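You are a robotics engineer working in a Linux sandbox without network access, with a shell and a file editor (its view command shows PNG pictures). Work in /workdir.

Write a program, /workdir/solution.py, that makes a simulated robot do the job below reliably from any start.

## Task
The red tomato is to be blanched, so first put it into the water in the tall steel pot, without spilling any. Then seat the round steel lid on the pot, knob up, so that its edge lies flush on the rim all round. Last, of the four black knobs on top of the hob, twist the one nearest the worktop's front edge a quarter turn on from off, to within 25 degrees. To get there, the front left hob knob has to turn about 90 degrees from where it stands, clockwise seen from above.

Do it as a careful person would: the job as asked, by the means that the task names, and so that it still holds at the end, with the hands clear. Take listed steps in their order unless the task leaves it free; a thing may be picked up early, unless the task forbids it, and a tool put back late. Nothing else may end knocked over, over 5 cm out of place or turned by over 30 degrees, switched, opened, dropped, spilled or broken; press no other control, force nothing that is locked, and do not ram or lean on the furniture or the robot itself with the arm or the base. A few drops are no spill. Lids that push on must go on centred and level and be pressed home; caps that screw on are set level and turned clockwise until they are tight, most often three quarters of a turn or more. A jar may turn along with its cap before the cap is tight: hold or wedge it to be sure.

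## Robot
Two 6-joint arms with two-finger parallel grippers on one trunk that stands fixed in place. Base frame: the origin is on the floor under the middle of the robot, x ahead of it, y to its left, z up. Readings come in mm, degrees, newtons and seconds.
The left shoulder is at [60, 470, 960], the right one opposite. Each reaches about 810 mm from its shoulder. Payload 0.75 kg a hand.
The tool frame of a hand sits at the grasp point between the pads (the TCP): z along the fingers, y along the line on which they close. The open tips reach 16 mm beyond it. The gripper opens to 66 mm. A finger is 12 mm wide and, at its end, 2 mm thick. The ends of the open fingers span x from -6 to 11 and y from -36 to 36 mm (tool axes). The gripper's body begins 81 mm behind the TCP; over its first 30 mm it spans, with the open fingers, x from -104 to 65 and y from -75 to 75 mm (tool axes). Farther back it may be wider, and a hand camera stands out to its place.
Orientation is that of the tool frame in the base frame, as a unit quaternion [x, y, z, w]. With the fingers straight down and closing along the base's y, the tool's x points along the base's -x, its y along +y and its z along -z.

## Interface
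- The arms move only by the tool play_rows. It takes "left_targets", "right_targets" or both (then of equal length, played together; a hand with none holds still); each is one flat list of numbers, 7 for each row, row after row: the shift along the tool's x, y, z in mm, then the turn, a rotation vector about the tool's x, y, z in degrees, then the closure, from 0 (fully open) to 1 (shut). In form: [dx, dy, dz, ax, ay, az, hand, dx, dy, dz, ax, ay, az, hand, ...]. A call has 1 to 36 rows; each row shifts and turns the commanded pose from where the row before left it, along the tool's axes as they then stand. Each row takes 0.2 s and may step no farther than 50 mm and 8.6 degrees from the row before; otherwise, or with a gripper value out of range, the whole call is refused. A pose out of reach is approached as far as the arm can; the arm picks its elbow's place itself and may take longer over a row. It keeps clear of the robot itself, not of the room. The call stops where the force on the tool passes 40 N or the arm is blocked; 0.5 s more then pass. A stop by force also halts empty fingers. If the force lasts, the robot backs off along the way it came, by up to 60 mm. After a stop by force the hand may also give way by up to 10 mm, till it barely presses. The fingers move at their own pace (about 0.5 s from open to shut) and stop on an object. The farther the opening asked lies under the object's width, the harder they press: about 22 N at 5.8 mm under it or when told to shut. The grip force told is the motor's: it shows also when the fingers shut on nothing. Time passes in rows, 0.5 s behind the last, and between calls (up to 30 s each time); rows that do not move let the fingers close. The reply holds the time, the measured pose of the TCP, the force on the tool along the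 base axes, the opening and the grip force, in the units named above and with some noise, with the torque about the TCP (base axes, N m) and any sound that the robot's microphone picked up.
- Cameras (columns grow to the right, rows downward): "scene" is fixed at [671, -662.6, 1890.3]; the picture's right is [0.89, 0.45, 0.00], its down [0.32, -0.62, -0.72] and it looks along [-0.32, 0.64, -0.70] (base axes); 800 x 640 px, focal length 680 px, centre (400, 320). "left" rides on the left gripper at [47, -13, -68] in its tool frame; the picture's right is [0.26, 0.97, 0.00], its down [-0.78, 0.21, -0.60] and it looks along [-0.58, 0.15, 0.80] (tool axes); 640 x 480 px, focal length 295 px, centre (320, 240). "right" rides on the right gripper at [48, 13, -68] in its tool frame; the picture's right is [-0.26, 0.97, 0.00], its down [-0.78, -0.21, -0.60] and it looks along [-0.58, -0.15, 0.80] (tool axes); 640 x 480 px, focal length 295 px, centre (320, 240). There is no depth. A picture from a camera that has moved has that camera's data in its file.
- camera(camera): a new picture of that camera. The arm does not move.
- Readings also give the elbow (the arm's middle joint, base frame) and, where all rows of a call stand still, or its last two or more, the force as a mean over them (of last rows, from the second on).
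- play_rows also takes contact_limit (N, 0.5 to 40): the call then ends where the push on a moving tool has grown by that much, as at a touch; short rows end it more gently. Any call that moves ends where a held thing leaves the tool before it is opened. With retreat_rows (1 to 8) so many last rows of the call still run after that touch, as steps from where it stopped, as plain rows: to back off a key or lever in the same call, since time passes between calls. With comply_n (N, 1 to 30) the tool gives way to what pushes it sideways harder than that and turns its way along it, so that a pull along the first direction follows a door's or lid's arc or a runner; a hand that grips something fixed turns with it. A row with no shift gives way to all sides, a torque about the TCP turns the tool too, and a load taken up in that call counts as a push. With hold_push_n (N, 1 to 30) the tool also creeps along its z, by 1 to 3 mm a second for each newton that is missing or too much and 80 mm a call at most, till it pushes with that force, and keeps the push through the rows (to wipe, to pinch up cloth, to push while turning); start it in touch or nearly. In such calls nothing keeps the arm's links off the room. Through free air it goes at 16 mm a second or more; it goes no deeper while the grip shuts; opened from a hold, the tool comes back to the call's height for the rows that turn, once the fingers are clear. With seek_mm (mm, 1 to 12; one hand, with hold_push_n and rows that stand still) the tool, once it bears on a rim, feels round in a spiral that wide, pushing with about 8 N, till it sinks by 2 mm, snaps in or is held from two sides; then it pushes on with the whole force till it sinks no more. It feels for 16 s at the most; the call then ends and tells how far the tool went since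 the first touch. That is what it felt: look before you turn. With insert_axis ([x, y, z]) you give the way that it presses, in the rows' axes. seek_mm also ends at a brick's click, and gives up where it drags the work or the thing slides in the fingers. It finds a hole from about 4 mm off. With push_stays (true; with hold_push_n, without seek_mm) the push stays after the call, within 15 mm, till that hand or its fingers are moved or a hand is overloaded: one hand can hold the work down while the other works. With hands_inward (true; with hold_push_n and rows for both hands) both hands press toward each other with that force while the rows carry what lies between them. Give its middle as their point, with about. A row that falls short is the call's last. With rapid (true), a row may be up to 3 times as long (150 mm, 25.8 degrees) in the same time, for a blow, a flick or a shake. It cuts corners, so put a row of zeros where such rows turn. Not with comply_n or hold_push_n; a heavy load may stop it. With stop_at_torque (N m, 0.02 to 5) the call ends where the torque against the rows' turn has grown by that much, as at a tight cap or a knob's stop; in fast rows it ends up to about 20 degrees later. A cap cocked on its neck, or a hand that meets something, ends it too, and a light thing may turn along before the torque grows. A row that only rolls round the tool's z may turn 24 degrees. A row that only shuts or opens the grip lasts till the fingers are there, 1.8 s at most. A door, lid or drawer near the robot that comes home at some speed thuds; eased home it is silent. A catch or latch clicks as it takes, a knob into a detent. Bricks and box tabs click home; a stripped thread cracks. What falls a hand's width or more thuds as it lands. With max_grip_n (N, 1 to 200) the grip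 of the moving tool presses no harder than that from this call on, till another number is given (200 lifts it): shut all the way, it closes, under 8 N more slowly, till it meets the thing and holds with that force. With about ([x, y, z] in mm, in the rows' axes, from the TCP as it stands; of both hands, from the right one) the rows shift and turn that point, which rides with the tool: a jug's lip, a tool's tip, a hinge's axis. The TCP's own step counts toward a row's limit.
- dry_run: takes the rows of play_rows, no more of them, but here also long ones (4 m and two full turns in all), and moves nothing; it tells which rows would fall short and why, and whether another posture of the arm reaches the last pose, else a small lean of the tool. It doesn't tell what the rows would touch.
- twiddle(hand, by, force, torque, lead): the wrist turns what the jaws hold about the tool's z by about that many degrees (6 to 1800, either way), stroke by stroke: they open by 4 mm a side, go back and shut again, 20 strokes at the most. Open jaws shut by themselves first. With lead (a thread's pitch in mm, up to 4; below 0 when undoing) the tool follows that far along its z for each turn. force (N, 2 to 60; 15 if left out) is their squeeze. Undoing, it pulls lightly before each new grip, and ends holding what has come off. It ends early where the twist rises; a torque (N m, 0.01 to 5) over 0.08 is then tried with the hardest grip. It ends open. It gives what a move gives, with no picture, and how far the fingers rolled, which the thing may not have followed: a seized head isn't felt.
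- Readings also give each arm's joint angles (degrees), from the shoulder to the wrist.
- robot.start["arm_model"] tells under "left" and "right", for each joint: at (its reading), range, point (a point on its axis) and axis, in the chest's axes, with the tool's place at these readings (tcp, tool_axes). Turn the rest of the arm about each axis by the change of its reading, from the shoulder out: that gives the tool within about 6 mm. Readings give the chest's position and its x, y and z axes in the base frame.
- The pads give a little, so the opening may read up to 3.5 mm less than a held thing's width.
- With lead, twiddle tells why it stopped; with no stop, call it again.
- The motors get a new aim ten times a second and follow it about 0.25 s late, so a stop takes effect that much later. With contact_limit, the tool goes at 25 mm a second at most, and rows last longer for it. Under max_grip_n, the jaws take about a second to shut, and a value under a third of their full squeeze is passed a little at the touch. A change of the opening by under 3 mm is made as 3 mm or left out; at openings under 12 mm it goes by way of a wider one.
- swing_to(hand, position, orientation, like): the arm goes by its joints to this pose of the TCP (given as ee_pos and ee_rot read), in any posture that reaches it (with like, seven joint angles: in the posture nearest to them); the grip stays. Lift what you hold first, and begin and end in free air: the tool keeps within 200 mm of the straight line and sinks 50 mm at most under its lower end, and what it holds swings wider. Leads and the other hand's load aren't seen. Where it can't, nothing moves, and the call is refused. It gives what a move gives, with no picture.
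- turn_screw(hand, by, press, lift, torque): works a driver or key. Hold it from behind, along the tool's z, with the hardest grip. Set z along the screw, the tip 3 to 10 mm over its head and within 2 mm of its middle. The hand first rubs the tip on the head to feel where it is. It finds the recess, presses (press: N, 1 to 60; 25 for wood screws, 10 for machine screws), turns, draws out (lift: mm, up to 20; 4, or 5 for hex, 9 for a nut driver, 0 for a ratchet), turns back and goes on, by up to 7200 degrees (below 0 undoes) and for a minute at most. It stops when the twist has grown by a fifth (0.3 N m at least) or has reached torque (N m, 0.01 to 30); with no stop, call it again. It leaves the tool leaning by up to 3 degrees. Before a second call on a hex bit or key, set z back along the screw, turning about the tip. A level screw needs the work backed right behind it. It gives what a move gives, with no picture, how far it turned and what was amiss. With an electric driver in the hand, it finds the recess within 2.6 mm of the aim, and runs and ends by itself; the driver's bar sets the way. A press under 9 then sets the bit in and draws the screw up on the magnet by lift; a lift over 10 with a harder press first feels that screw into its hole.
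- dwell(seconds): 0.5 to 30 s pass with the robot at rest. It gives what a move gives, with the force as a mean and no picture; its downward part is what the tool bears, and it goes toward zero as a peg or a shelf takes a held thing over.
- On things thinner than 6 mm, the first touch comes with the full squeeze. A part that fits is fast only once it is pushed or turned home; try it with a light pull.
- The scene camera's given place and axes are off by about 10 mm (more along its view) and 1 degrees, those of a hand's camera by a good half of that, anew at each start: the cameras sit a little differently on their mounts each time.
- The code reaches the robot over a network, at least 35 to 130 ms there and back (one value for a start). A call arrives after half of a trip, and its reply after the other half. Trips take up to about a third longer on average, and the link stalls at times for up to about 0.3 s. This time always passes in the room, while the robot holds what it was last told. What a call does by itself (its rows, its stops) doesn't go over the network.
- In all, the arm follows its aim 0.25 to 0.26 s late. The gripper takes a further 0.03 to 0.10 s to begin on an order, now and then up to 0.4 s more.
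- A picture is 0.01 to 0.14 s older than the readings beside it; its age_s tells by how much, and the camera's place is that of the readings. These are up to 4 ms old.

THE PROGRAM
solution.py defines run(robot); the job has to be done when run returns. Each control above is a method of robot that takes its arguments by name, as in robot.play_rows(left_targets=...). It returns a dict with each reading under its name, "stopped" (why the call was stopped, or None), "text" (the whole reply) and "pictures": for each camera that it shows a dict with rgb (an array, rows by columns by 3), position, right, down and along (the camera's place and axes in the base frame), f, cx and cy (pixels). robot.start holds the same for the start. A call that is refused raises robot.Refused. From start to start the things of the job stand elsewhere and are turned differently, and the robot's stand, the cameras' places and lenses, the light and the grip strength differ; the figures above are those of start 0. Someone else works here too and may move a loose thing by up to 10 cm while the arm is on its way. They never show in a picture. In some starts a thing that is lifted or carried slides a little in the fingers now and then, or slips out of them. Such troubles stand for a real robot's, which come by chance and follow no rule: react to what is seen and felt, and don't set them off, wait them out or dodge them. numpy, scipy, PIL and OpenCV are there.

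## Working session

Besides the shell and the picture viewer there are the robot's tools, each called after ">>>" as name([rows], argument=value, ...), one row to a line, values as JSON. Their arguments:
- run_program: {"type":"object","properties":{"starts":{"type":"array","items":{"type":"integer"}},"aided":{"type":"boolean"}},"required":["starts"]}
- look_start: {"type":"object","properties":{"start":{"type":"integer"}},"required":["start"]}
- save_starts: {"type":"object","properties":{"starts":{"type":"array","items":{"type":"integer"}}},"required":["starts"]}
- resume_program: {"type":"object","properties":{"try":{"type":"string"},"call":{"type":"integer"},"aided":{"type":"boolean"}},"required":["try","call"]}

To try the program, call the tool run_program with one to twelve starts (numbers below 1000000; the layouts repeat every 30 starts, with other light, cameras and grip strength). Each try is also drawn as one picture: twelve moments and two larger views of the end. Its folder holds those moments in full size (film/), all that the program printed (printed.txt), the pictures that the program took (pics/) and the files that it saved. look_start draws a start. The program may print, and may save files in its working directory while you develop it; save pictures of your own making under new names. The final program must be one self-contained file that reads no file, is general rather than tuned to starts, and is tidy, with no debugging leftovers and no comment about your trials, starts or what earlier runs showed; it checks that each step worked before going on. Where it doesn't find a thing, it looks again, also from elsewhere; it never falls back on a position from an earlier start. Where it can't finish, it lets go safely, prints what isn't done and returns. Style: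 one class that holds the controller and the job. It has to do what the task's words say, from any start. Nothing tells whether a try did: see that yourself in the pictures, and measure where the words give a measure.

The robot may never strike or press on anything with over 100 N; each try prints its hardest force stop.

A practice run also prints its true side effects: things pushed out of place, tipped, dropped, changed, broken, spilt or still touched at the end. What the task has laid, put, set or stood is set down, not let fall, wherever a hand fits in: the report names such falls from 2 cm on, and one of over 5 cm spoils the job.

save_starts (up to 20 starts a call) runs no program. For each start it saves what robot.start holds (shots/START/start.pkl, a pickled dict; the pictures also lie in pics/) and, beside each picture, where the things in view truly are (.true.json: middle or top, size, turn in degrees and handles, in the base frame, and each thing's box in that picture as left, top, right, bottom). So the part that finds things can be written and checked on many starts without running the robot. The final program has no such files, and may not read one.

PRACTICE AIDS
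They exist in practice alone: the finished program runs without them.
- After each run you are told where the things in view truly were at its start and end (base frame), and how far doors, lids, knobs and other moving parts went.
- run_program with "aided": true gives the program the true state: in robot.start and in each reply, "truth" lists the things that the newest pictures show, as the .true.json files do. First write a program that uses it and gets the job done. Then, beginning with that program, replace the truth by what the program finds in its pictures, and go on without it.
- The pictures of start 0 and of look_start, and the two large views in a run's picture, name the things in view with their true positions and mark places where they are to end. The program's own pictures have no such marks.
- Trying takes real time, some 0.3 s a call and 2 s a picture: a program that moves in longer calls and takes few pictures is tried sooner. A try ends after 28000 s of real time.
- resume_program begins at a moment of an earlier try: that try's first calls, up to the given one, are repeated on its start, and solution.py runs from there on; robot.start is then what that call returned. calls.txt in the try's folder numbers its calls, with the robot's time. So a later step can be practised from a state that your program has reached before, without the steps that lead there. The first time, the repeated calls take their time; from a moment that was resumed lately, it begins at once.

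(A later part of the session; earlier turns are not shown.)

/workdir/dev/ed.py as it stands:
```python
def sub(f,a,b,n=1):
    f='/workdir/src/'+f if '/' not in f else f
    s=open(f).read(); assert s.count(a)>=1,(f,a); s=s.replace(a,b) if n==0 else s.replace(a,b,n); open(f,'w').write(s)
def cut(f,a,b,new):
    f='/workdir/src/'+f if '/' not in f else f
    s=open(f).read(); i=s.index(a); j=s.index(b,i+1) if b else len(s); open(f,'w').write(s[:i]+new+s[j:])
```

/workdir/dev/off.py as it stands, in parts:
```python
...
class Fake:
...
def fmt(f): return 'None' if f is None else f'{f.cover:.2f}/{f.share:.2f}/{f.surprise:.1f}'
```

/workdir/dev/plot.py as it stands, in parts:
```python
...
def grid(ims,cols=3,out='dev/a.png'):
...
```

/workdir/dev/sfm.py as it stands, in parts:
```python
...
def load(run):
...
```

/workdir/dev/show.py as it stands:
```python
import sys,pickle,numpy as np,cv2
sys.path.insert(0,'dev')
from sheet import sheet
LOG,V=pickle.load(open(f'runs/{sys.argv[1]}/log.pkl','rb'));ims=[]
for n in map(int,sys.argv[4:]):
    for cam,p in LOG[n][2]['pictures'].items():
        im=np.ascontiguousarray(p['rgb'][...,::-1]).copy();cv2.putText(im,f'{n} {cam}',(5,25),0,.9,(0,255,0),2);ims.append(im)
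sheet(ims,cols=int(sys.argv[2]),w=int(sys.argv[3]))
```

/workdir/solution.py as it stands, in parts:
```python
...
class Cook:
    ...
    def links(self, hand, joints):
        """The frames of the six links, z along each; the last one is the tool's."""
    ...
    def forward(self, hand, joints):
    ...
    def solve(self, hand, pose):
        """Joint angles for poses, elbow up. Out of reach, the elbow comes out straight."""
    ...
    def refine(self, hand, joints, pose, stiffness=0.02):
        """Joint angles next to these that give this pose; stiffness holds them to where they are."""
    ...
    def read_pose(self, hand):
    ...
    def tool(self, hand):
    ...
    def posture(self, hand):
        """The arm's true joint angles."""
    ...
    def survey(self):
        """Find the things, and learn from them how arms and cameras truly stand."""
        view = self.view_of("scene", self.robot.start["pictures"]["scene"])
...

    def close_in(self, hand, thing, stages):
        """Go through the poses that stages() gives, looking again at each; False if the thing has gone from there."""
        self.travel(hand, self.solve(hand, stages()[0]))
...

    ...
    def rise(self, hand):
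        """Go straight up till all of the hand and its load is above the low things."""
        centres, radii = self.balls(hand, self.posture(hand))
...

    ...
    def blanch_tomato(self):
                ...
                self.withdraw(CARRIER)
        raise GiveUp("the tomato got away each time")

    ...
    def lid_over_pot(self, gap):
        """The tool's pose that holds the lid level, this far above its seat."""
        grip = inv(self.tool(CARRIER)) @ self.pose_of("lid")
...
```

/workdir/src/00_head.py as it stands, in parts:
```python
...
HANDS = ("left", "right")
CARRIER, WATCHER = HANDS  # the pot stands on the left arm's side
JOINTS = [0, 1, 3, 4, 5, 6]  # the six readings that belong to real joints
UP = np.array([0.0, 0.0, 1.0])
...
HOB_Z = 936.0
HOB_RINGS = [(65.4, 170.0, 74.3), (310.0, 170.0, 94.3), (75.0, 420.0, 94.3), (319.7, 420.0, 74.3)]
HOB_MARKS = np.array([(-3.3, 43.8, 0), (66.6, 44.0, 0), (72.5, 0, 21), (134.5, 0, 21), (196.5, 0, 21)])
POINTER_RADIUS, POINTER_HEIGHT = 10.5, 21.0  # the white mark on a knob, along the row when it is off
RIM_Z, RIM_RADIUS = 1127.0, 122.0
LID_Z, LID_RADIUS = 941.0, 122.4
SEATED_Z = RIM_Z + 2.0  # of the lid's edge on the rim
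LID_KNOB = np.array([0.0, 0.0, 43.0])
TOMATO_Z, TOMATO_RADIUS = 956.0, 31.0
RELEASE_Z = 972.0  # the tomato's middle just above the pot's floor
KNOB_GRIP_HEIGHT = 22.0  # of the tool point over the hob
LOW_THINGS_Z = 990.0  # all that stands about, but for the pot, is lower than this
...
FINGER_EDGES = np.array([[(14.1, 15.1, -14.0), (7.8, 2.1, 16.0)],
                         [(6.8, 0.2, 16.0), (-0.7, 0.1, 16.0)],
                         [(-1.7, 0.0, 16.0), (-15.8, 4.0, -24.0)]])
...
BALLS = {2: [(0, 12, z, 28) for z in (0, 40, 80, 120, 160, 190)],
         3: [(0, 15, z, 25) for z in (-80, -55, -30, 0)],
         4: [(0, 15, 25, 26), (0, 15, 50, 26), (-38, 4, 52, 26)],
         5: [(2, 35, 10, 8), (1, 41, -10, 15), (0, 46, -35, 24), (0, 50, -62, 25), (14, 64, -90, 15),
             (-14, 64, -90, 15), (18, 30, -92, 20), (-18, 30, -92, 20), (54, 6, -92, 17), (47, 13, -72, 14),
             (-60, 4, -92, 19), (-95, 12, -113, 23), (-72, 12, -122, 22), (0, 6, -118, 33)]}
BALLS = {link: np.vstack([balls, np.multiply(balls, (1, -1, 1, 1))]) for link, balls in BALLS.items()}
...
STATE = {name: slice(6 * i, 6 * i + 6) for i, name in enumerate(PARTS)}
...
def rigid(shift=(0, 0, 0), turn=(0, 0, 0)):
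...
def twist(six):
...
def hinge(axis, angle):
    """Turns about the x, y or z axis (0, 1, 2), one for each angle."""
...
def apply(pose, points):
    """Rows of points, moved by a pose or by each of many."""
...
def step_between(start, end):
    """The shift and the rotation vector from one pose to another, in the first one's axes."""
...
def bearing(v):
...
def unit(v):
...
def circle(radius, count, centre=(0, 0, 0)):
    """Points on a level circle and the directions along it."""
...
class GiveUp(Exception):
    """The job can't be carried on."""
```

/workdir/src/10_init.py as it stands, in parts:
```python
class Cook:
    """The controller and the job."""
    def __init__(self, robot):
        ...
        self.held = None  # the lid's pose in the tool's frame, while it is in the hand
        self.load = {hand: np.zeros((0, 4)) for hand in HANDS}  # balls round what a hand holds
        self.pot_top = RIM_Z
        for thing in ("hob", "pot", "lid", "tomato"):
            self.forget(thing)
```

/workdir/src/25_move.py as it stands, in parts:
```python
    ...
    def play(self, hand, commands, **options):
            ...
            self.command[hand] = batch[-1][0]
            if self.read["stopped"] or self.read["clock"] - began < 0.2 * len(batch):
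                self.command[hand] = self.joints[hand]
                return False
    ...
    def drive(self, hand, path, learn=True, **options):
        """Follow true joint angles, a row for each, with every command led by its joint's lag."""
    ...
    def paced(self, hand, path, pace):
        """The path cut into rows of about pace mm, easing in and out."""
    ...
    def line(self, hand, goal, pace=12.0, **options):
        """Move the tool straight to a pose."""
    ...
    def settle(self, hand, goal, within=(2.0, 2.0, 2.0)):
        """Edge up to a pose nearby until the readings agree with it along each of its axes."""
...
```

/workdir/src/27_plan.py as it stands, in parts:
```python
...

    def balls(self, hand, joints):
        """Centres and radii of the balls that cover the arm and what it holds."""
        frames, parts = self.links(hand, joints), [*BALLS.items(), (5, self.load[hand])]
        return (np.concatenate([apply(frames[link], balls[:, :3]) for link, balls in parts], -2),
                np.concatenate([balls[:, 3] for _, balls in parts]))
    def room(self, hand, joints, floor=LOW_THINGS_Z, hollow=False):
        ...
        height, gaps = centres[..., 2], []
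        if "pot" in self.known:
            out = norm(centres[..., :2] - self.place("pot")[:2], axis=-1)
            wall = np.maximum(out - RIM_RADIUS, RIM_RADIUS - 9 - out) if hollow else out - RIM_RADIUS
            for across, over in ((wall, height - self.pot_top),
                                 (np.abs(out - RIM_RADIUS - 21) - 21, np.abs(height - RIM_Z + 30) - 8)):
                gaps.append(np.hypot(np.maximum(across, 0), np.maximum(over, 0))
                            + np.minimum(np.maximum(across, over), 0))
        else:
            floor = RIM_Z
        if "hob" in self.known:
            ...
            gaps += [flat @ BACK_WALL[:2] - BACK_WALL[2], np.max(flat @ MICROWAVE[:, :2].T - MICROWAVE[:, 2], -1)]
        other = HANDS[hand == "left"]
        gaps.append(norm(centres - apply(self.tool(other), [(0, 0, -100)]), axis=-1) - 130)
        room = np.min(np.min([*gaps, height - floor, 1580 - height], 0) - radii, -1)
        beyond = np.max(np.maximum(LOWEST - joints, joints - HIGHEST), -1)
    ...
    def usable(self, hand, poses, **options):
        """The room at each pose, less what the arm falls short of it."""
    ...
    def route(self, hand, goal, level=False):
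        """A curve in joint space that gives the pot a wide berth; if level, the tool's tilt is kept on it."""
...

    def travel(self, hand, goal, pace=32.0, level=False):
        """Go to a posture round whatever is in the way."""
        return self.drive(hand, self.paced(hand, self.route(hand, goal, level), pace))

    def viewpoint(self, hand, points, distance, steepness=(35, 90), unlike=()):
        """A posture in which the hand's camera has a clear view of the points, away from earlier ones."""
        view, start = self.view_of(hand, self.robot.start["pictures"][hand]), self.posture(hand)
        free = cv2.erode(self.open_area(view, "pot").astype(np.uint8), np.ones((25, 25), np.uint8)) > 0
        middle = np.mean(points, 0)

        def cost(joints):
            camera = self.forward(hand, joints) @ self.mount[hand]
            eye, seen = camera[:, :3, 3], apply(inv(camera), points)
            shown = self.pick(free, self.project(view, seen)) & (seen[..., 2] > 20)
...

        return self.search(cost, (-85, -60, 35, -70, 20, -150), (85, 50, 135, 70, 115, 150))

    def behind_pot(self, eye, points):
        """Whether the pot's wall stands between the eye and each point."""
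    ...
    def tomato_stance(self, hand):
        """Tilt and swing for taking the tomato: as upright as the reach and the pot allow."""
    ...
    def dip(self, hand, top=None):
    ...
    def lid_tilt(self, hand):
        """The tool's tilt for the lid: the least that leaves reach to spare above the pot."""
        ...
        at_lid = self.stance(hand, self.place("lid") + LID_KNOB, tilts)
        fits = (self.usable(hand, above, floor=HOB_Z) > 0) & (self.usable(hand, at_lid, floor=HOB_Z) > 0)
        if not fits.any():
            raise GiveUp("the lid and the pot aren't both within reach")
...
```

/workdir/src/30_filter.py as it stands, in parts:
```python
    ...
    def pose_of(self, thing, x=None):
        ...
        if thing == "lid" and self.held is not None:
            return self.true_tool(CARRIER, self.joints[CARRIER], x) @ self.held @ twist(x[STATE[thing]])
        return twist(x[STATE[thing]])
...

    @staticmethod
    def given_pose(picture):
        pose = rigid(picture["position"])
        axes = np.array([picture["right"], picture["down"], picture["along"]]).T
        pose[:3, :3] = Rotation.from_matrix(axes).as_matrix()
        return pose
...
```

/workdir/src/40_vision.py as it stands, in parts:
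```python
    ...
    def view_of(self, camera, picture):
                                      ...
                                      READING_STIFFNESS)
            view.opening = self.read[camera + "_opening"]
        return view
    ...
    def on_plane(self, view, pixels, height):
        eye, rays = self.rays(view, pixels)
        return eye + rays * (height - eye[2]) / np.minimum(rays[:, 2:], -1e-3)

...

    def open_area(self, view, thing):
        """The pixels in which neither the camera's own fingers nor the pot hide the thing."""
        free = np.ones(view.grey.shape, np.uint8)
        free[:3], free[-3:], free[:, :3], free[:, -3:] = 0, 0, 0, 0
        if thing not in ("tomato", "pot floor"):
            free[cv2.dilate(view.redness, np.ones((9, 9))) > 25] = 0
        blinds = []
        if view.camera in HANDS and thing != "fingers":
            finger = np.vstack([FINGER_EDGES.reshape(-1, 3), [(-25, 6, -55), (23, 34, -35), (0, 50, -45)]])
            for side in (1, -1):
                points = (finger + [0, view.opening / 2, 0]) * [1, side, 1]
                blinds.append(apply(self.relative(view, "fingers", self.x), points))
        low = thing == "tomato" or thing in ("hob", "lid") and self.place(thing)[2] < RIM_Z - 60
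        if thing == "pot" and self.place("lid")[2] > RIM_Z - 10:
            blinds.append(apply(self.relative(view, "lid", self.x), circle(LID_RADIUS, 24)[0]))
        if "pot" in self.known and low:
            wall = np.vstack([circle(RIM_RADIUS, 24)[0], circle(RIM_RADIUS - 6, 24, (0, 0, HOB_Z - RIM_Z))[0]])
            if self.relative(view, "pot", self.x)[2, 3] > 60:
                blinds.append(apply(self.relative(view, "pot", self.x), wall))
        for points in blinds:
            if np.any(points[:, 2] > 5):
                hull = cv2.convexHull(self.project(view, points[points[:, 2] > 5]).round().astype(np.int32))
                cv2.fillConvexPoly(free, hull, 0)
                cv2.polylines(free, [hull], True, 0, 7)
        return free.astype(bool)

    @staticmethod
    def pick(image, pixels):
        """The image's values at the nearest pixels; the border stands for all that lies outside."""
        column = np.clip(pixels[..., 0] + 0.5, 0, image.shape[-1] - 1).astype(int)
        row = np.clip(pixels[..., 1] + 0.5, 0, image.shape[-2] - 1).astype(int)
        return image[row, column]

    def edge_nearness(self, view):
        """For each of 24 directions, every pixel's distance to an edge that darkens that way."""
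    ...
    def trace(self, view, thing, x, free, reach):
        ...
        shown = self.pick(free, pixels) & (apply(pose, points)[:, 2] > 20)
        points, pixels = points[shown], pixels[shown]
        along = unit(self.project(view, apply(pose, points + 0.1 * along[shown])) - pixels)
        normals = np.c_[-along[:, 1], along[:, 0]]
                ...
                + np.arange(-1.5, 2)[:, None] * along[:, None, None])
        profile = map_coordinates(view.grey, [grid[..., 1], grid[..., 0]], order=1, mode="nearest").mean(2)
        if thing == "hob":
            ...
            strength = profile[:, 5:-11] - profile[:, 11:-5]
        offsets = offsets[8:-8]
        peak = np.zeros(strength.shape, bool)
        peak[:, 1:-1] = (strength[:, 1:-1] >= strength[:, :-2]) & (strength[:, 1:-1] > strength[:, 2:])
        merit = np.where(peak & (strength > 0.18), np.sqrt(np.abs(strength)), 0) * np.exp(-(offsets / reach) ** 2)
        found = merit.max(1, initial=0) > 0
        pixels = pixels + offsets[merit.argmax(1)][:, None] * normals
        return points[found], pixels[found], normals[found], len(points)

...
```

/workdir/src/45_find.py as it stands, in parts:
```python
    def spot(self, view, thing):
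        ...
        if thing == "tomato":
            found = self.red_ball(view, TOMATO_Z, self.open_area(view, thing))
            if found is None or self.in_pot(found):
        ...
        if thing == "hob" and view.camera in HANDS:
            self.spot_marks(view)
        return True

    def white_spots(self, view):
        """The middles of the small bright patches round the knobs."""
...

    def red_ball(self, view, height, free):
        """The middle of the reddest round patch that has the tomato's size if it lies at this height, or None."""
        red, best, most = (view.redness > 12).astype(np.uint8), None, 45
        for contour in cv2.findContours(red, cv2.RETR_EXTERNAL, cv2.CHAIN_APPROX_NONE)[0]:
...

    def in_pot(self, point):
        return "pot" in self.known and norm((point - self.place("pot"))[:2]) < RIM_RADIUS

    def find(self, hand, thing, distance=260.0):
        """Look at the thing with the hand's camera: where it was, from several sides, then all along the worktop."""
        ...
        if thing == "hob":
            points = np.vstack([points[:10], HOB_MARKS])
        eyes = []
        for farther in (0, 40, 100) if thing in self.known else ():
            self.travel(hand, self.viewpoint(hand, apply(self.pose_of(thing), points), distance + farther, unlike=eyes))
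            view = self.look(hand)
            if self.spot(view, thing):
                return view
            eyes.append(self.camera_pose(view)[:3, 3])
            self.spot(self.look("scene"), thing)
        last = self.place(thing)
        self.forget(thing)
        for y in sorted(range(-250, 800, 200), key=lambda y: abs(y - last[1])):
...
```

```bash
cd /workdir
python3 - <<'E'
import sys; sys.path.insert(0,'dev')
from ed import *
sub('00_head.py','''HOB_MARKS = np.array([(-3.3, 43.8, 0), (66.6, 44.0, 0), (72.5, 0, 21), (134.5, 0, 21), (196.5, 0, 21)])
POINTER_RADIUS, POINTER_HEIGHT = 10.5, 21.0  # the white mark on a knob, along the row when it is off
''','''HOB_DOTS = np.array([(-3.3, 43.8, 0), (66.6, 44.0, 0)])  # printed beside the first two knobs
POINTER = np.linspace((7, 0, 21), (14, 0, 21), 8)  # the white bar on the knob, when it is off
''')
sub('00_head.py','SEATED_Z = RIM_Z + 2.0','SEATED_Z = RIM_Z + 4.0')
sub('00_head.py','LID_KNOB = np.array([0.0, 0.0, 43.0])\n','LID_KNOB = np.array([0.0, 0.0, 43.0])\nLID_SLOPE = 25.0  # of its dome, at the edge\nTOMATO_WIDTH, LID_KNOB_WIDTH, KNOB_WIDTH = 57.0, 37.0, 30.0  # as the jaws read them\n')
sub('10_init.py','        self.pot_top = RIM_Z\n','')
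sub('30_filter.py','@ self.held @ twist(x[STATE[thing]])','@ twist(x[STATE[thing]]) @ self.held')
sub('25_move.py','''            if self.read["stopped"] or self.read["clock"] - began < 0.2 * len(batch):
''','''            behind = norm((self.forward(hand, self.command[hand]) - self.read_pose(hand))[:3, 3])
            if self.read["stopped"] or self.read["clock"] - began < 0.2 * len(batch) or behind > 60:
''')
cut('27_plan.py','        if "pot" in self.known:\n            out','        else:\n            floor','''        if "pot" in self.known:
            out = norm(centres[..., :2] - self.place("pot")[:2], axis=-1)
            wall = np.maximum(out - RIM_RADIUS, RIM_RADIUS - 9 - out) if hollow else out - RIM_RADIUS
            top = RIM_Z + (np.maximum(55 - 0.35 * out, 10) if self.pot_is_covered() and not hollow else 0)
            for across, over in ((wall, height - top),
                                 (np.abs(out - RIM_RADIUS - 21) - 21, np.abs(height - RIM_Z + 30) - 8)):
                gaps.append(np.hypot(np.maximum(across, 0), np.maximum(over, 0))
                            + np.minimum(np.maximum(across, over), 0))
''')
sub('27_plan.py','''        other = HANDS[hand == "left"]
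        gaps.append(norm(centres - apply(self.tool(other), [(0, 0, -100)]), axis=-1) - 130)
''','''        other = self.links(OTHER[hand], self.joints[OTHER[hand]])
        for link, back, radius in ((5, 100, 125), (4, 0, 70), (3, 90, 70), (3, 180, 70)):
            gaps.append(norm(centres - apply(other[link], [(0, 0, -back)]), axis=-1) - radius)
''')
sub('00_head.py','CARRIER, WATCHER = HANDS','OTHER = dict(zip(HANDS, HANDS[::-1]))\nCARRIER, WATCHER = HANDS')
sub('27_plan.py','    def balls(self','''    def pot_is_covered(self):
        return self.held is None and self.place("lid")[2] > RIM_Z - 30

    def balls(self''')
cut('27_plan.py','    def travel','    def viewpoint','''    def travel(self, hand, goal, pace=32.0, level=False):
        """Go to a posture round whatever is in the way. After a stop, see where the pot is before going on."""
        for _ in range(3):
            laden = len(self.load[hand]) > 0
            if self.drive(hand, self.paced(hand, self.route(hand, goal, level), pace)):
                return
            if laden and self.read[hand + "_opening"] < 10:
                return
            self.spot(self.look("scene"), "pot")
            pace *= 0.7
        raise GiveUp("the %s arm is held up on its way" % hand)

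''')
sub('27_plan.py','(-85, -60, 35, -70, 20, -150)','(-85, -60, 45, -70, 20, -150)')
sub('27_plan.py','''        fits = (self.usable(hand, above, floor=HOB_Z) > 0) & (self.usable(hand, at_lid, floor=HOB_Z) > 0)
''','''        fits = np.all(self.usable(hand, np.array([above, at_lid]), floor=HOB_Z, hollow=True) > 0, 0)
''')
cut('40_vision.py','    def open_area','    @staticmethod\n    def pick','''    def open_area(self, view, thing):
        """The pixels in which nothing that is known hides the thing."""
        free = np.ones(view.grey.shape, np.uint8)
        free[:3], free[-3:], free[:, :3], free[:, -3:] = 0, 0, 0, 0
        if thing == "fingers":
            return free > 0
        if thing != "tomato":
            free[cv2.dilate(view.redness, np.ones((9, 9))) > 25] = 0
        camera, blinds = inv(self.camera_pose(view)), []
        for hand in HANDS:
            if hand == view.camera:
                finger = np.vstack([FINGER_EDGES.reshape(-1, 3), [(-25, 6, -55), (23, 34, -35), (0, 50, -45)]])
                blinds += [apply(self.relative(view, "fingers", self.x), (finger + [0, view.opening / 2, 0]) * [1, side, 1])
                           for side in (1, -1)]
                continue
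            centres, radii = self.balls(hand, self.posture(hand), laden=False)
            for centre, radius in zip(apply(camera, centres), radii):
                if 60 < centre[2] < apply(camera, [self.place(thing)])[0, 2] + 100:
                    blinds.append(circle(0.8 * radius, 10, centre)[0])
        if thing == "pot" and self.place("lid")[2] > RIM_Z - 30:
            blinds.append(apply(self.relative(view, "lid", self.x), circle(LID_RADIUS, 24)[0]))
        if "pot" in self.known and self.place(thing)[2] < RIM_Z - 60 and not self.in_pot(self.place(thing)):
            wall = np.vstack([circle(RIM_RADIUS, 24)[0], circle(RIM_RADIUS - 6, 24, (0, 0, HOB_Z - RIM_Z))[0]])
            if self.relative(view, "pot", self.x)[2, 3] > 60:
                blinds.append(apply(self.relative(view, "pot", self.x), wall))
        for points in blinds:
            if np.any(points[:, 2] > 5):
                hull = cv2.convexHull(self.project(view, points[points[:, 2] > 5]).round().astype(np.int32))
                cv2.fillConvexPoly(free, hull, 0)
                cv2.polylines(free, [hull], True, 0, 7)
        return free > 0

''')
cut('27_plan.py','    def balls(self','        return (np.conc','''    def balls(self, hand, joints, laden=True):
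        """Centres and radii of the balls that cover the arm and what it holds."""
        frames, parts = self.links(hand, joints), [*BALLS.items()] + [(5, self.load[hand])] * laden
''')
sub('27_plan.py','''        free = cv2.erode(self.open_area(view, "pot").astype(np.uint8), np.ones((25, 25), np.uint8)) > 0
''','''        free = cv2.erode(self.clear_of(view, self.own_fingers(view)).astype(np.uint8), np.ones((25, 25))) > 0
''')
cut('40_vision.py','    def open_area','    @staticmethod\n    def pick','''    def own_fingers(self, view):
        """The corners of each finger, in the frame of the camera that rides above them."""
        finger = np.vstack([FINGER_EDGES.reshape(-1, 3), [(-25, 6, -55), (23, 34, -35), (0, 50, -45)]])
        return [apply(self.relative(view, "fingers", self.x), (finger + [0, view.opening / 2, 0]) * [1, side, 1])
                for side in (1, -1)]

    def clear_of(self, view, blinds):
        """The pixels off the picture's border that none of these convex bodies covers."""
        free = np.pad(np.ones(view.size[::-1] - 6, np.uint8), 3)
        for points in blinds:
            if np.any(points[:, 2] > 5):
                hull = cv2.convexHull(self.project(view, points[points[:, 2] > 5]).round().astype(np.int32))
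                cv2.fillConvexPoly(free, hull, 0)
                cv2.polylines(free, [hull], True, 0, 7)
        return free > 0

    def open_area(self, view, thing):
        """The pixels in which nothing that is known hides the thing."""
        if thing == "fingers":
            return self.clear_of(view, [])
        blinds, depth = [], self.relative(view, thing, self.x)[2, 3]
        for hand in HANDS:
            centres, radii = self.balls(hand, self.posture(hand), laden=False)
            blinds += self.own_fingers(view) if hand == view.camera else [
                circle(0.8 * radius, 10, centre)[0]
                for centre, radius in zip(apply(inv(self.camera_pose(view)), centres), radii)
                if 60 < centre[2] < depth + 100]
        pot = self.relative(view, "pot", self.x)
        if thing == "pot" and self.place("lid")[2] > RIM_Z - 30:
            blinds.append(apply(self.relative(view, "lid", self.x), circle(LID_RADIUS, 24)[0]))
        elif "pot" in self.known and self.place(thing)[2] < RIM_Z - 60 and pot[2, 3] > 60:
            foot = circle(RIM_RADIUS - 6, 24, (0, 0, HOB_Z - RIM_Z))[0]
            blinds.append(apply(pot, np.vstack([circle(RIM_RADIUS, 24)[0], foot])))
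        free = self.clear_of(view, blinds)
        return free if thing == "tomato" else free & (cv2.dilate(view.redness, np.ones((9, 9))) < 25)

''')
sub('40_vision.py','''        points, pixels = points[shown], pixels[shown]
''','''        if thing == "lid":  # from low down, its dome hides the far edge
            normals = unit(points) * np.sin(np.radians(LID_SLOPE)) + UP * np.cos(np.radians(LID_SLOPE))
            shown &= np.sum(normals * unit(inv(pose)[:3, 3] - points), 1) > -0.05
        points, pixels = points[shown], pixels[shown]
''')
sub('40_vision.py','''        offsets = offsets[8:-8]
''','''        glare = (thing in ("pot", "lid")) & (profile[:, -8:].min(1) > 11) & (strength.max(1) < 0.5)
        offsets = offsets[8:-8]
''')
sub('40_vision.py','''        found = merit.max(1, initial=0) > 0
''','''        found = (merit.max(1) > 0) & ~glare
''')
sub('40_vision.py','normals[found], len(points)','normals[found], np.sum(~glare)')
cut('45_find.py','    def white_spots','    def red_ball','''    def spot_dots(self, view):
        """Sharpen the hob's place with the white dots beside its knobs."""
        dots, free = apply(self.pose_of("hob"), HOB_DOTS), self.open_area(view, "hob")
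        for model, dot, pixel in zip(HOB_DOTS, dots, self.pixels(view, dots)):
            scale = view.f / norm(dot - self.camera_pose(view)[:3, 3])
            window = pixel + np.moveaxis(np.mgrid[-9:9.1:0.5, -9:9.1:0.5], 0, -1) * scale
            grey = self.sample(view, window)
            white = grey > (np.median(grey) + grey.max()) / 2
            if self.pick(free, window).all() and np.ptp(grey) > 4 and np.ptp(window[white], axis=0).max() < 8 * scale:
                fit = self.weigh(view, "hob", self.x, [model] * 2, window[white].mean(0), np.eye(2), 0.5, 3.0)
                self.x, self.P = fit.x, fit.P

    def knob_angle(self, view):
        """How far the front knob's pointer stands clockwise from off, or None if the view doesn't show it."""
        angles = np.arange(-90.0, 270.0, 3.0)
        strips = np.vstack([POINTER + (0, side, 0) for side in (0, -4.5, 4.5)])
        pixels = self.pixels(view, apply(self.pose_of("hob") @ hinge(2, -angles), strips))
        grey = self.sample(view, pixels).reshape(len(angles), 3, -1).mean(2)
        contrast = grey[:, 0] - grey[:, 1:].max(1)
        best = angles[contrast.argmax()]
        elsewhere = contrast[np.abs((angles - best + 180) % 360 - 180) > 30].max()
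        clear = self.pick(self.open_area(view, "hob"), pixels).all() and contrast.max() > max(2.5, 1.5 * elsewhere)
        return best if clear and -20 < best < 185 else None

''')
sub('45_find.py','self.spot_marks(view)','self.spot_dots(view)')
sub('45_find.py','np.vstack([points[:10], HOB_MARKS])','np.vstack([points[:10], HOB_DOTS, circle(20, 6)[0]])')
sub('40_vision.py','    def edge_nearness','''    @staticmethod
    def sample(view, pixels):
        return map_coordinates(view.grey, [pixels[..., 1], pixels[..., 0]], order=1, mode="nearest")

    def edge_nearness''')
sub('40_vision.py','map_coordinates(view.grey, [grid[..., 1], grid[..., 0]], order=1, mode="nearest").mean(2)','self.sample(view, grid).mean(2)')
cut('45_find.py','    def red_ball','        red, best','''    def red_ball(self, view):
        """The middle of the reddest round patch that has the tomato's size if it lies on the worktop, or None."""
        free = self.open_area(view, "tomato")
''')
sub('45_find.py','(height - eye[2])','(TOMATO_Z - eye[2])')
sub('45_find.py','self.red_ball(view, TOMATO_Z, self.open_area(view, thing))','self.red_ball(view)')
sub('45_find.py','    def in_pot','''    def red_in_water(self, view):
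        """Whether a patch of the tomato's size shows on the pot's floor, redder than the water round it."""
        x, y = np.mgrid[-100:101:3, -100:101:3]
        floor = apply(self.pose_of("pot"), np.stack([x, y, 0 * x + RELEASE_Z - RIM_Z], -1))
        pixels = self.pixels(view, floor)
        shown = ((np.hypot(x, y) < 100) & ~self.behind_pot(self.camera_pose(view)[:3, 3], floor)
                 & self.pick(self.clear_of(view, self.own_fingers(view)), pixels))
        colour = cv2.GaussianBlur(self.pick(view.rgb.transpose(2, 0, 1), pixels).transpose(1, 2, 0).copy(), (0, 0), 1)
        hue = (colour[..., 0] - colour[..., 1]) / (colour[..., 0] + 10)
        if shown.sum() < 300:
            return False
        red = shown & (hue > np.percentile(hue[shown], 35) + 0.09)
        sizes = cv2.connectedComponentsWithStats(red.astype(np.uint8))[2][1:, cv2.CC_STAT_AREA]
        return 9 * sizes.max(initial=0) > 0.4 * np.pi * TOMATO_RADIUS ** 2

    def in_pot''')
sub('40_vision.py','return image[row, column]','return image[..., row, column]')
sub('45_find.py','def find(self, hand, thing, distance=260.0):','def find(self, hand, thing, distance=260.0, eyes=None):')
sub('45_find.py','''        eyes = []
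        for farther''','''        eyes = [] if eyes is None else eyes
        for farther''')
sub('45_find.py','''            if self.spot(view, thing):
                return view
            eyes.append(self.camera_pose(view)[:3, 3])
''','''            eyes.append(self.camera_pose(view)[:3, 3])
            if self.spot(view, thing):
                return view
''')
sub('45_find.py','distance + farther, unlike=eyes))','distance + farther,\n                                             (45, 90), eyes))')
E
cat > src/50_job.py <<'E'

    # -------------------------------------------------------------- handling

    def close_in(self, hand, thing, stages):
        """Go through the poses that stages() gives, looking again at each; False if the thing has gone from there."""
        self.travel(hand, self.solve(hand, stages()[0]))
        for stage in range(1, len(stages())):
            before = self.place(thing)
            seen = self.spot(self.look(hand), thing) or self.spot(self.look("scene"), thing)
            if not seen and thing != "hob" and stage == 1 or norm(self.place(thing) - before) > 15:
                return False
            goal = stages()[stage]
            if not (self.line(hand, goal) and self.settle(hand, goal, (2.5, 1.5, 2.5))):
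                return False
        return True

    def holds(self, hand, width):
        return abs(self.read[hand + "_opening"] - width) < 0.22 * width

    def rise(self, hand, least=0.0):
        """Go straight up till all of the hand and its load is above the low things."""
        centres, radii = self.balls(hand, self.posture(hand))
        lack = max(LOW_THINGS_Z + 10 - np.min(centres[:, 2] - radii), least)
        return lack < 5 or self.line(hand, rigid(lack * UP) @ self.tool(hand), pace=16.0)

    def release(self, hand, closure=0.0):
        if hand == CARRIER and self.held is not None:
            lid, self.held = self.pose_of("lid"), None
            if not self.holds(hand, LID_KNOB_WIDTH):
                self.lid_has_fallen(lid[:3, 3])
            elif lid[2, 3] < LOW_THINGS_Z:
                self.expect("lid", lid[:2, 3], 5)
            else:
                self.reset("lid", [*lid[:3, 3], 0, 0, 0], [4, 4, 3, 2, 2, 0])
        self.grip(hand, closure)
        self.load[hand] = np.zeros((0, 4))

    def withdraw(self, hand, closure=0.0):
        """Open the hand, and draw it back along its fingers and up."""
        self.release(hand, closure)
        if self.room(hand, self.posture(hand)) < 20:
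            self.line(hand, self.tool(hand) @ rigid((0, 0, -45)))
            self.rise(hand)

    def park(self, hand):
        self.travel(hand, self.solve(hand, self.stance(hand, self.arm[hand].shoulder + (240, 0, 280), 10)))

    # ------------------------------------------------------------ the survey

    def survey(self):
        """Find the things, and learn from them how arms and cameras truly stand."""
        view = self.view_of("scene", self.robot.start["pictures"]["scene"])
        if self.spot(view, "pot"):
            self.expect("hob", self.place("pot")[:2] - (70, 380), (120, 150))
        for thing in ("hob", "lid", "tomato"):
            self.spot(view, thing)
        for hand in HANDS:
            for tilt in (60, 72, 48):
                self.swing(hand, self.stance(hand, self.arm[hand].shoulder + (340, 0, 260), tilt))
                if self.spot(self.look(hand), "fingers"):
                    break
        for thing in ("pot", "lid", "hob"):
            self.find(CARRIER, thing)

    # ------------------------------------------------------------ the tomato

    def take_tomato(self):
        tilt, swing = self.tomato_stance(CARRIER)

        def stages():
            grasp = self.stance(CARRIER, self.place("tomato"), tilt, swing)
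            return [grasp @ rigid((0, 0, -back)) for back in (100, 45, 3)]

        if not self.close_in(CARRIER, "tomato", stages):
            return False
        self.grip(CARRIER, 1.0, max_grip_n=5.0)
        self.load[CARRIER] = np.array([(0, 0, 3, TOMATO_RADIUS + 2)])
        self.picked_at = self.tool(CARRIER)
        if self.holds(CARRIER, TOMATO_WIDTH):
            self.rise(CARRIER)
        return self.holds(CARRIER, TOMATO_WIDTH)

    def lower_tomato(self):
        """Take the tomato down into the water and let it go there; False if it left the hand before."""
        for _ in range(4):
            self.travel(CARRIER, self.dip(CARRIER)[0], pace=26.0)
            if not self.holds(CARRIER, TOMATO_WIDTH):
                self.release(CARRIER)
                return False
            before = self.place("pot")
            if not any([self.spot(self.look(camera), "pot") for camera in ("scene", CARRIER)]):
                self.find(CARRIER, "pot")
                continue
            high, deep, room = self.dip(CARRIER, self.posture(CARRIER))
            if norm(self.place("pot") - before) > 12 or room < 4:
                continue
            self.drive(CARRIER, self.paced(CARRIER, np.linspace(high, deep, 12), 14.0))
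            arrived = self.tool(CARRIER)[2, 3] < self.forward(CARRIER, deep)[2, 3] + 15
            kept = self.holds(CARRIER, TOMATO_WIDTH)
            if arrived or not kept:
                self.release(CARRIER)
            for _ in range(3):
                if self.drive(CARRIER, self.paced(CARRIER, np.linspace(self.posture(CARRIER), high, 12), 18.0)):
                    break
            if arrived or not kept:
                return kept
        raise GiveUp("the hand doesn't get into the pot")

    def tomato_in_pot(self):
        eyes = []
        for _ in range(3):
            floor = circle(50, 8, self.place("pot") * (1, 1, 0) + RELEASE_Z * UP)[0]
            self.travel(CARRIER, self.viewpoint(CARRIER, floor, 330, (60, 90), eyes))
            view = self.look(CARRIER)
            self.spot(view, "pot")
            if self.red_in_water(view):
                return True
            eyes.append(self.camera_pose(view)[:3, 3])
        return False

    def blanch_tomato(self):
        for _ in range(8):
            self.find(CARRIER, "tomato", 220)
            if not self.take_tomato():
                self.withdraw(CARRIER)
                continue
            set_down = self.lower_tomato()
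            if not self.spot(self.look("scene"), "tomato") and (self.tomato_in_pot() or set_down):
                return
        raise GiveUp("the tomato got away each time")

    # --------------------------------------------------------------- the lid

    def take_lid(self):
        tilt = self.lid_tilt(CARRIER)

        def stages():
            knob = apply(self.pose_of("lid"), [LID_KNOB])[0]
            hover = [(tilt, 45)] if self.pot_is_covered() else [(min(tilt, 30), 100), (tilt, 45)]
            return [self.stance(CARRIER, knob, lean) @ rigid((0, 0, -back)) for lean, back in hover + [(tilt, 0)]]

        if not self.close_in(CARRIER, "lid", stages):
            return False
        self.grip(CARRIER, 1.0, max_grip_n=200.0)
        if not self.holds(CARRIER, LID_KNOB_WIDTH):
            return False
        self.picked_at = self.tool(CARRIER)
        self.held = inv(self.picked_at) @ self.pose_of("lid")
        self.held[1, 3] -= apply(self.held, [LID_KNOB])[0, 1]  # the jaws centre the knob
        self.reset("lid", 0, [1.0, 0.7, 1.0, 1.0, 1.0, 1.0])
        ring = apply(self.held, circle(LID_RADIUS - 10, 36)[0])
        self.load[CARRIER] = np.c_[ring, np.full(len(ring), 11.0)]
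        self.rise(CARRIER, 25.0)
        return self.holds(CARRIER, LID_KNOB_WIDTH)

    def lid_has_fallen(self, place):
        if self.in_pot(place) and place[2] > RIM_Z - 30:
            self.reset("lid", [*place[:2], SEATED_Z + 3, 0, 0, 0], [20, 20, 5, 4, 4, 0])
        else:
            self.expect("lid", place[:2], 40)

    def lid_over_pot(self, gap):
        """The tool's pose that holds the lid level, this far above its seat."""
        grip = inv(self.tool(CARRIER)) @ self.pose_of("lid")
        seat = self.place("pot") + (SEATED_Z - RIM_Z + gap) * UP
        lid = self.stance(CARRIER, seat, np.degrees(np.arccos(-grip[2, 2]))) @ grip
        lid = rigid(turn=np.degrees(np.cross(lid[:3, 2], UP))) @ lid
        lid[:3, 3] = seat
        return lid @ inv(grip)

    def gauge_lid(self, cameras):
        """See how the lid hangs in the fingers now, and where the pot is."""
        at = STATE["lid"]
        self.P[at, at] += np.diag(np.square([3.0, 0.3, 3.0, 1.0, 3.0, 1.0]))
        for camera in cameras:
            view = self.look(camera)
            self.spot(view, "lid")
            self.spot(view, "pot")

    def place_lid(self):
        """Carry the lid over the pot, line it up there and set it down."""
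        self.gauge_lid(["scene"])
        self.travel(CARRIER, self.solve(CARRIER, self.lid_over_pot(32)), pace=22.0, level=True)
        for _ in range(6):
            if not self.holds(CARRIER, LID_KNOB_WIDTH):
                return
            self.gauge_lid(["scene", WATCHER])
            goal = self.lid_over_pot(14)
            off = step_between(self.pose_of("lid"), goal @ inv(self.tool(CARRIER)) @ self.pose_of("lid"))
            if norm(off[:2]) < 2 and abs(off[2]) < 6 and norm(off[3:5]) < 1.2:
                break
            if norm(off[:2]) > 15:
                goal = self.lid_over_pot(32)
            self.line(CARRIER, goal, pace=8.0)
            self.settle(CARRIER, goal, (1.5, 1.5, 2.0))
        self.line(CARRIER, self.lid_over_pot(-4), pace=5.0, learn=False)

    def lid_is_seated(self):
        if not self.pot_is_covered():
            return False
        for camera in ("scene", WATCHER):
            self.spot(self.look(camera), "lid")
        lid = self.pose_of("lid")
        return norm((lid[:3, 3] - self.place("pot"))[:2]) < 5 and lid[2, 3] < SEATED_Z + 2.5 and norm(lid[:2, 2]) < 0.02

    def seat_lid(self):
        self.find(CARRIER, "lid")
        self.find(WATCHER, "hob")
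        rim = circle(RIM_RADIUS, 12, self.place("pot") + 10 * UP)[0]
        self.travel(WATCHER, self.viewpoint(WATCHER, rim, 400, (32, 45)))
        self.spot(self.look(WATCHER), "pot")
        for _ in range(7):
            if self.take_lid():
                self.place_lid()
            self.withdraw(CARRIER)
            self.find(CARRIER, "lid")
            if self.lid_is_seated():
                return
        raise GiveUp("the lid won't lie flush")

    # -------------------------------------------------------------- the knob

    def read_knob(self, hand, expected):
        """The knob's angle; one that isn't as expected has to show in two views. None if it can't be read."""
        eyes, angles = [], [expected]
        for _ in range(4):
            angle = self.knob_angle(self.find(hand, "hob", 190, eyes))
            if angle is not None:
                if np.any(np.abs(np.subtract(angles, angle)) < 10):
                    return angle
                angles.append(angle)
        return None

    def twist_knob(self, turn):
        """Grip the knob and turn it clockwise; how far the fingers turned with it."""
        hand, stance = self.knob_stance(turn)
        if hand == CARRIER:
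            self.park(WATCHER)
        self.find(hand, "hob", 190)
        self.grip(hand, 0.25)

        def stages():
            return [self.stance(hand, self.knob_centre(), *stance) @ rigid((0, 0, -back)) for back in (45, 0)]

        turned = 0.0
        if self.close_in(hand, "hob", stages):
            self.grip(hand, 1.0, max_grip_n=200.0)
            if self.holds(hand, KNOB_WIDTH):
                path, first = [self.posture(hand)], self.tool(hand)
                for angle in np.linspace(0, turn, 16)[1:]:
                    pose = hinge(2, -angle) @ first
                    pose[:3, 3] = first[:3, 3]
                    path.append(self.refine(hand, path[-1], pose))
                self.drive(hand, self.paced(hand, np.array(path), 27.0), learn=False)
                turned = -bearing(self.tool(hand)[:3, :3] @ first[0, :3])
        self.withdraw(hand, 0.25)
        if hand == CARRIER:
            self.park(hand)
        return turned

    def turn_knob(self):
        self.park(CARRIER)
        angle = 0.0
        for _ in range(4):
            angle += self.twist_knob(90 - angle)
            seen = self.read_knob(WATCHER, angle)
            angle = angle if seen is None else seen
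            if abs(angle - 90) < 13:
                if seen is None:
                    print("The knob was turned, but its pointer couldn't be read.")
                return
        raise GiveUp("the knob stands at %.0f degrees" % angle)

    # --------------------------------------------------------------- the job

    def let_go(self):
        """Put back what is still in the hand, and open both."""
        if len(self.load[CARRIER]) and self.read[CARRIER + "_opening"] > 10:
            try:
                self.travel(CARRIER, self.solve(CARRIER, rigid(50 * UP) @ self.picked_at), 22.0, level=True)
                self.line(CARRIER, self.picked_at)
            except GiveUp:
                print("There is no way back to where the load was picked up.")
        for hand in HANDS:
            self.withdraw(hand)

    def work(self):
        steps = [(self.blanch_tomato, "the tomato isn't in the pot"), (self.seat_lid, "the lid isn't seated"),
                 (self.turn_knob, "the knob isn't turned a quarter on")]
        try:
            self.survey()
            while steps:
                steps[0][0]()
                del steps[0]
        except (GiveUp, self.robot.Refused) as trouble:
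            print("Stopped, as %s. Not done: %s." % (trouble, "; ".join(undone for _, undone in steps)))
            self.let_go()
        for hand in HANDS:
            try:
                self.park(hand)
            except (GiveUp, self.robot.Refused) as trouble:
                print("The %s hand stays where it is, as %s." % (hand, trouble))
E
python3 - <<'E'
import sys; sys.path.insert(0,'/workdir/dev')
from ed import *
sub('10_init.py','        self.load =','        self.picked_at = None\n        self.load =')
E
./dev/mk.sh; cat > dev/rp.py <<'E'
# replay helpers: rebuild the Cook as it was just before a logged spot()
from off import *
class Rep:
    def __init__(s,run):
        s.LOG,s.V=pickle.load(open(f'runs/{run}/log.pkl','rb'))
    def at(s,n,thing=None,after=False,cam=None):
        i=[i for i,v in enumerate(s.V) if v[0]==n and (thing is None or v[2]==thing)][0];v=s.V[i]
        c=Cook(Fake(s.LOG[0][2]))
        for l in s.LOG[:n+1]: c.read.update(l[2])
        c.__dict__.update(pickle.loads(v[4]))
        view=c.view_of(v[1],s.LOG[n][2]['pictures'][v[1]])
        if after: c.spot(view,v[2])
        return c,view,v
E
cat > dev/t9.py <<'E'
from rp import *
R=Rep('008_start0')
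for n in (29,31,33):
    c,v,_=R.at(n,after=True);print(n,c.red_in_water(v))
for n in (6,12,64,67,70,79):
    c,v,_=R.at(n);p=c.place('hob');c.spot(v,'hob');print(n,c.knob_angle(v),c.place('hob')-p)
for n,t in ((35,'pot'),(49,'pot'),(60,'lid'),(61,'lid'),(59,'lid')):
    c,v,_=R.at(n,t);print(n,t,fmt(c.match(v,t)))
E
python3 dev/t9.py
```

```text
29 True
31 True
33 True
6 0.0 [7.56 2.75 0.02]
12 0.0 [-1.22 -0.15  0.01]
64 0.0 [ 0.23 -0.06  0.01]
67 0.0 [1.71 0.36 0.03]
70 0.0 [ 0.33  0.28 -0.01]
79 87.0 [ 0.06 -0.02  0.01]
35 pot 0.47/0.77/1.4
49 pot 0.33/0.74/1.3
60 lid 0.33/0.65/1.7
61 lid 0.75/0.79/2.1
59 lid 0.93/0.93/1.2
```

>>> run_program(starts=[8,19,1,4], aided=true)

```text
start 8: the program ran to its end; ended at 164 s after 84 calls; force stops 0; side effects: none; picture: runs/009_start8/film.png
truly, at the start (base frame, mm): tomato middle [494.0, -39.0, 955.0], turned -91.0 degrees; stock pot middle [623.0, 137.0, 1032.0], turned 169.0 degrees; stock pot lid middle [570.0, 480.0, 960.0], turned -90.0 degrees; front left hob knob middle [575.0, -218.0, 945.0], turned to 0.0 degrees (shut 0.0, open 165.0); dial middle [700.0, -400.0, 978.0], turned to 0.0 degrees (shut 0.0, open 355.0)
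truly, at the end (base frame, mm): stock pot middle [623.0, 137.0, 1032.0], turned 169.0 degrees; stock pot lid middle [622.0, 138.0, 1150.0], turned -124.0 degrees; front left hob knob middle [575.0, -218.0, 945.0], turned to 89.7 degrees (shut 0.0, open 165.0)
truly, parts that move: front left hob knob turns from 0 (shut) to 165 (open) degrees: 0 at the start, 0 to 89.7 on the way, 89.7 at the end; dial turns from 0 (shut) to 355 (open) degrees: 0 at the start, 0 to 0 on the way, 0 at the end; lower microwave power dial turns from 0 (shut) to 180 (open) degrees: 180 at the start, 180 to 180 on the way, 180 at the end; upper microwave timer dial turns from 0 (shut) to 300 (open) degrees: 0 at the start, 0 to 0 on the way, 0 at the end; back left hob knob turns from 0 (shut) to 165 (open) degrees: 0 at the start, 0 to 0 on the way, 0 at the end; oven function dial turns from 0 (shut) to 180 (open) degrees: 0 at the start, 0 to 0 on the way, 0 at the end; back right hob knob turns from 0 (shut) to 165 (open) degrees: 0 at the start, 0 to 0 on the way, 0 at the end; front right hob knob turns from 0 (shut) to 165 (open) degrees: 0 at the start, 0 to 0 on the way, 0 at the end

start 19: the program ran to its end; ended at 145 s after 72 calls; force stops 0; side effects: none; picture: runs/009_start19/film.png
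truly, at the start (base frame, mm): tomato middle [294.0, -39.0, 955.0], turned -91.0 degrees; stock pot middle [409.0, 124.0, 1032.0], turned -1.0 degrees; stock pot lid middle [410.0, 527.0, 960.0], turned -23.0 degrees; front left hob knob middle [375.0, -218.0, 945.0], turned to 0.0 degrees (shut 0.0, open 165.0); dial middle [500.0, -400.0, 978.0], turned to 0.0 degrees (shut 0.0, open 355.0); kitchen timer middle [500.0, -400.0, 947.0], turned -90.0 degrees; lower microwave power dial middle [530.0, 730.0, 1110.0], turned to 180.0 degrees (shut 0.0, open 180.0); back left hob knob middle [437.0, -218.0, 945.0], turned to 0.0 degrees (shut 0.0, open 165.0); lower microwave timer dial middle [530.0, 730.0, 1028.0], turned to 0.0 degrees (shut 0.0, open 300.0); back right hob knob middle [499.0, -218.0, 945.0], turned to 0.0 degrees (shut 0.0, open 165.0); front right hob knob middle [561.0, -218.0, 945.0], turned to 0.0 degrees (shut 0.0, open 165.0)
truly, at the end (base frame, mm): stock pot middle [409.0, 124.0, 1032.0], turned -1.0 degrees; stock pot lid middle [409.0, 125.0, 1150.0], turned -76.0 degrees; front left hob knob middle [375.0, -218.0, 945.0], turned to 89.6 degrees (shut 0.0, open 165.0); dial middle [500.0, -400.0, 978.0], turned to 0.0 degrees (shut 0.0, open 355.0); kitchen timer middle [500.0, -400.0, 947.0], turned -90.0 degrees; lower microwave timer dial middle [530.0, 730.0, 1028.0], turned to 0.0 degrees (shut 0.0, open 300.0); back left hob knob middle [437.0, -218.0, 945.0], turned to 0.0 degrees (shut 0.0, open 165.0); back right hob knob middle [499.0, -218.0, 945.0], turned to 0.0 degrees (shut 0.0, open 165.0)
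truly, parts that move: front left hob knob turns from 0 (shut) to 165 (open) degrees: 0 at the start, 0 to 89.6 on the way, 89.6 at the end; dial turns from 0 (shut) to 355 (open) degrees: 0 at the start, 0 to 0 on the way, 0 at the end; lower microwave power dial turns from 0 (shut) to 180 (open) degrees: 180 at the start, 180 to 180 on the way, 180 at the end; back left hob knob turns from 0 (shut) to 165 (open) degrees: 0 at the start, 0 to 0 on the way, 0 at the end; lower microwave timer dial turns from 0 (shut) to 300 (open) degrees: 0 at the start, 0 to 0 on the way, 0 at the end; back right hob knob turns from 0 (shut) to 165 (open) degrees: 0 at the start, 0 to 0 on the way, 0 at the end; front right hob knob turns from 0 (shut) to 165 (open) degrees: 0 at the start, 0 to 0 on the way, 0 at the end; upper microwave power dial turns from 0 (shut) to 180 (open) degrees: 180 at the start, 180 to 180 on the way, 180 at the end

start 1: the program ran to its end; ended at 150 s after 79 calls; force stops 0; side effects: none; picture: runs/009_start1/film.png
truly, at the start (base frame, mm): tomato middle [344.0, 211.0, 955.0], turned -91.0 degrees; stock pot middle [580.0, 417.0, 1032.0], turned -173.0 degrees; stock pot lid middle [499.0, 743.0, 960.0], turned -171.0 degrees; front left hob knob middle [425.0, 32.0, 945.0], turned to 0.0 degrees (shut 0.0, open 165.0); oven function dial middle [310.0, 447.0, 836.0], turned to 0.0 degrees (shut 0.0, open 180.0); oven glove middle [289.0, 275.0, 767.0], turned -90.0 degrees; dial middle [550.0, -150.0, 978.0], turned to 0.0 degrees (shut 0.0, open 355.0)
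truly, at the end (base frame, mm): stock pot middle [580.0, 417.0, 1032.0], turned -173.0 degrees; stock pot lid middle [579.0, 415.0, 1150.0], turned 151.0 degrees; front left hob knob middle [425.0, 32.0, 945.0], turned to 90.7 degrees (shut 0.0, open 165.0); oven function dial middle [310.0, 447.0, 836.0], turned to 0.0 degrees (shut 0.0, open 180.0)
truly, parts that move: front left hob knob turns from 0 (shut) to 165 (open) degrees: 0 at the start, 0 to 90.7 on the way, 90.7 at the end; oven function dial turns from 0 (shut) to 180 (open) degrees: 0 at the start, 0 to 0 on the way, 0 at the end; dial turns from 0 (shut) to 355 (open) degrees: 0 at the start, 0 to 0 on the way, 0 at the end; hood fan slider slides from 0 (shut) to 60 (open) mm: 0 at the start, 0 to 0 on the way, 0 at the end; hood light slider slides from 0 (shut) to 32 (open) mm: 0 at the start, 0 to 0 on the way, 0 at the end; lower microwave timer dial turns from 0 (shut) to 300 (open) degrees: 0 at the start, 0 to 0 on the way, 0 at the end; back left hob knob turns from 0 (shut) to 165 (open) degrees: 0 at the start, 0 to 0 on the way, 0 at the end; back right hob knob turns from 0 (shut) to 165 (open) degrees: 0 at the start, 0 to 0 on the way, 0 at the end

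start 4: the program ran to its end; ended at 154 s after 83 calls; force stops 0; side effects: none; picture: runs/009_start4/film.png
truly, at the start (base frame, mm): tomato middle [394.0, -39.0, 955.0], turned -91.0 degrees; stock pot middle [605.0, 121.0, 1032.0], turned -98.0 degrees; stock pot lid middle [537.0, 500.0, 960.0], turned -103.0 degrees; front left hob knob middle [475.0, -218.0, 945.0], turned to 0.0 degrees (shut 0.0, open 165.0); dial middle [600.0, -400.0, 978.0], turned to 0.0 degrees (shut 0.0, open 355.0); kitchen timer middle [600.0, -400.0, 947.0], turned -90.0 degrees; back left hob knob middle [537.0, -218.0, 945.0], turned to 0.0 degrees (shut 0.0, open 165.0); lower microwave power dial middle [630.0, 730.0, 1110.0], turned to 180.0 degrees (shut 0.0, open 180.0); oven function dial middle [360.0, 197.0, 836.0], turned to 0.0 degrees (shut 0.0, open 180.0); lower microwave timer dial middle [630.0, 730.0, 1028.0], turned to 0.0 degrees (shut 0.0, open 300.0); upper microwave timer dial middle [615.0, 759.0, 1280.0], turned to 0.0 degrees (shut 0.0, open 300.0); back right hob knob middle [599.0, -218.0, 945.0], turned to 0.0 degrees (shut 0.0, open 165.0)
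truly, at the end (base frame, mm): stock pot middle [605.0, 121.0, 1032.0], turned -98.0 degrees; stock pot lid middle [603.0, 120.0, 1151.0], turned -139.0 degrees; front left hob knob middle [475.0, -218.0, 945.0], turned to 89.3 degrees (shut 0.0, open 165.0); dial middle [600.0, -400.0, 978.0], turned to 0.0 degrees (shut 0.0, open 355.0); kitchen timer middle [600.0, -400.0, 947.0], turned -90.0 degrees; upper microwave timer dial middle [615.0, 759.0, 1280.0], turned to 0.0 degrees (shut 0.0, open 300.0); lower microwave power dial middle [630.0, 730.0, 1110.0], turned to 180.0 degrees (shut 0.0, open 180.0)
truly, parts that move: front left hob knob turns from 0 (shut) to 165 (open) degrees: 0 at the start, 0 to 89.3 on the way, 89.3 at the end; dial turns from 0 (shut) to 355 (open) degrees: 0 at the start, 0 to 0 on the way, 0 at the end; back left hob knob turns from 0 (shut) to 165 (open) degrees: 0 at the start, 0 to 0 on the way, 0 at the end; lower microwave power dial turns from 0 (shut) to 180 (open) degrees: 180 at the start, 180 to 180 on the way, 180 at the end; oven function dial turns from 0 (shut) to 180 (open) degrees: 0 at the start, 0 to 0 on the way, 0 at the end; lower microwave timer dial turns from 0 (shut) to 300 (open) degrees: 0 at the start, 0 to 0 on the way, 0 at the end; upper microwave timer dial turns from 0 (shut) to 300 (open) degrees: 0 at the start, 0 to 0 on the way, 0 at the end; back right hob knob turns from 0 (shut) to 165 (open) degrees: 0 at the start, 0 to 0 on the way, 0 at the end
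```

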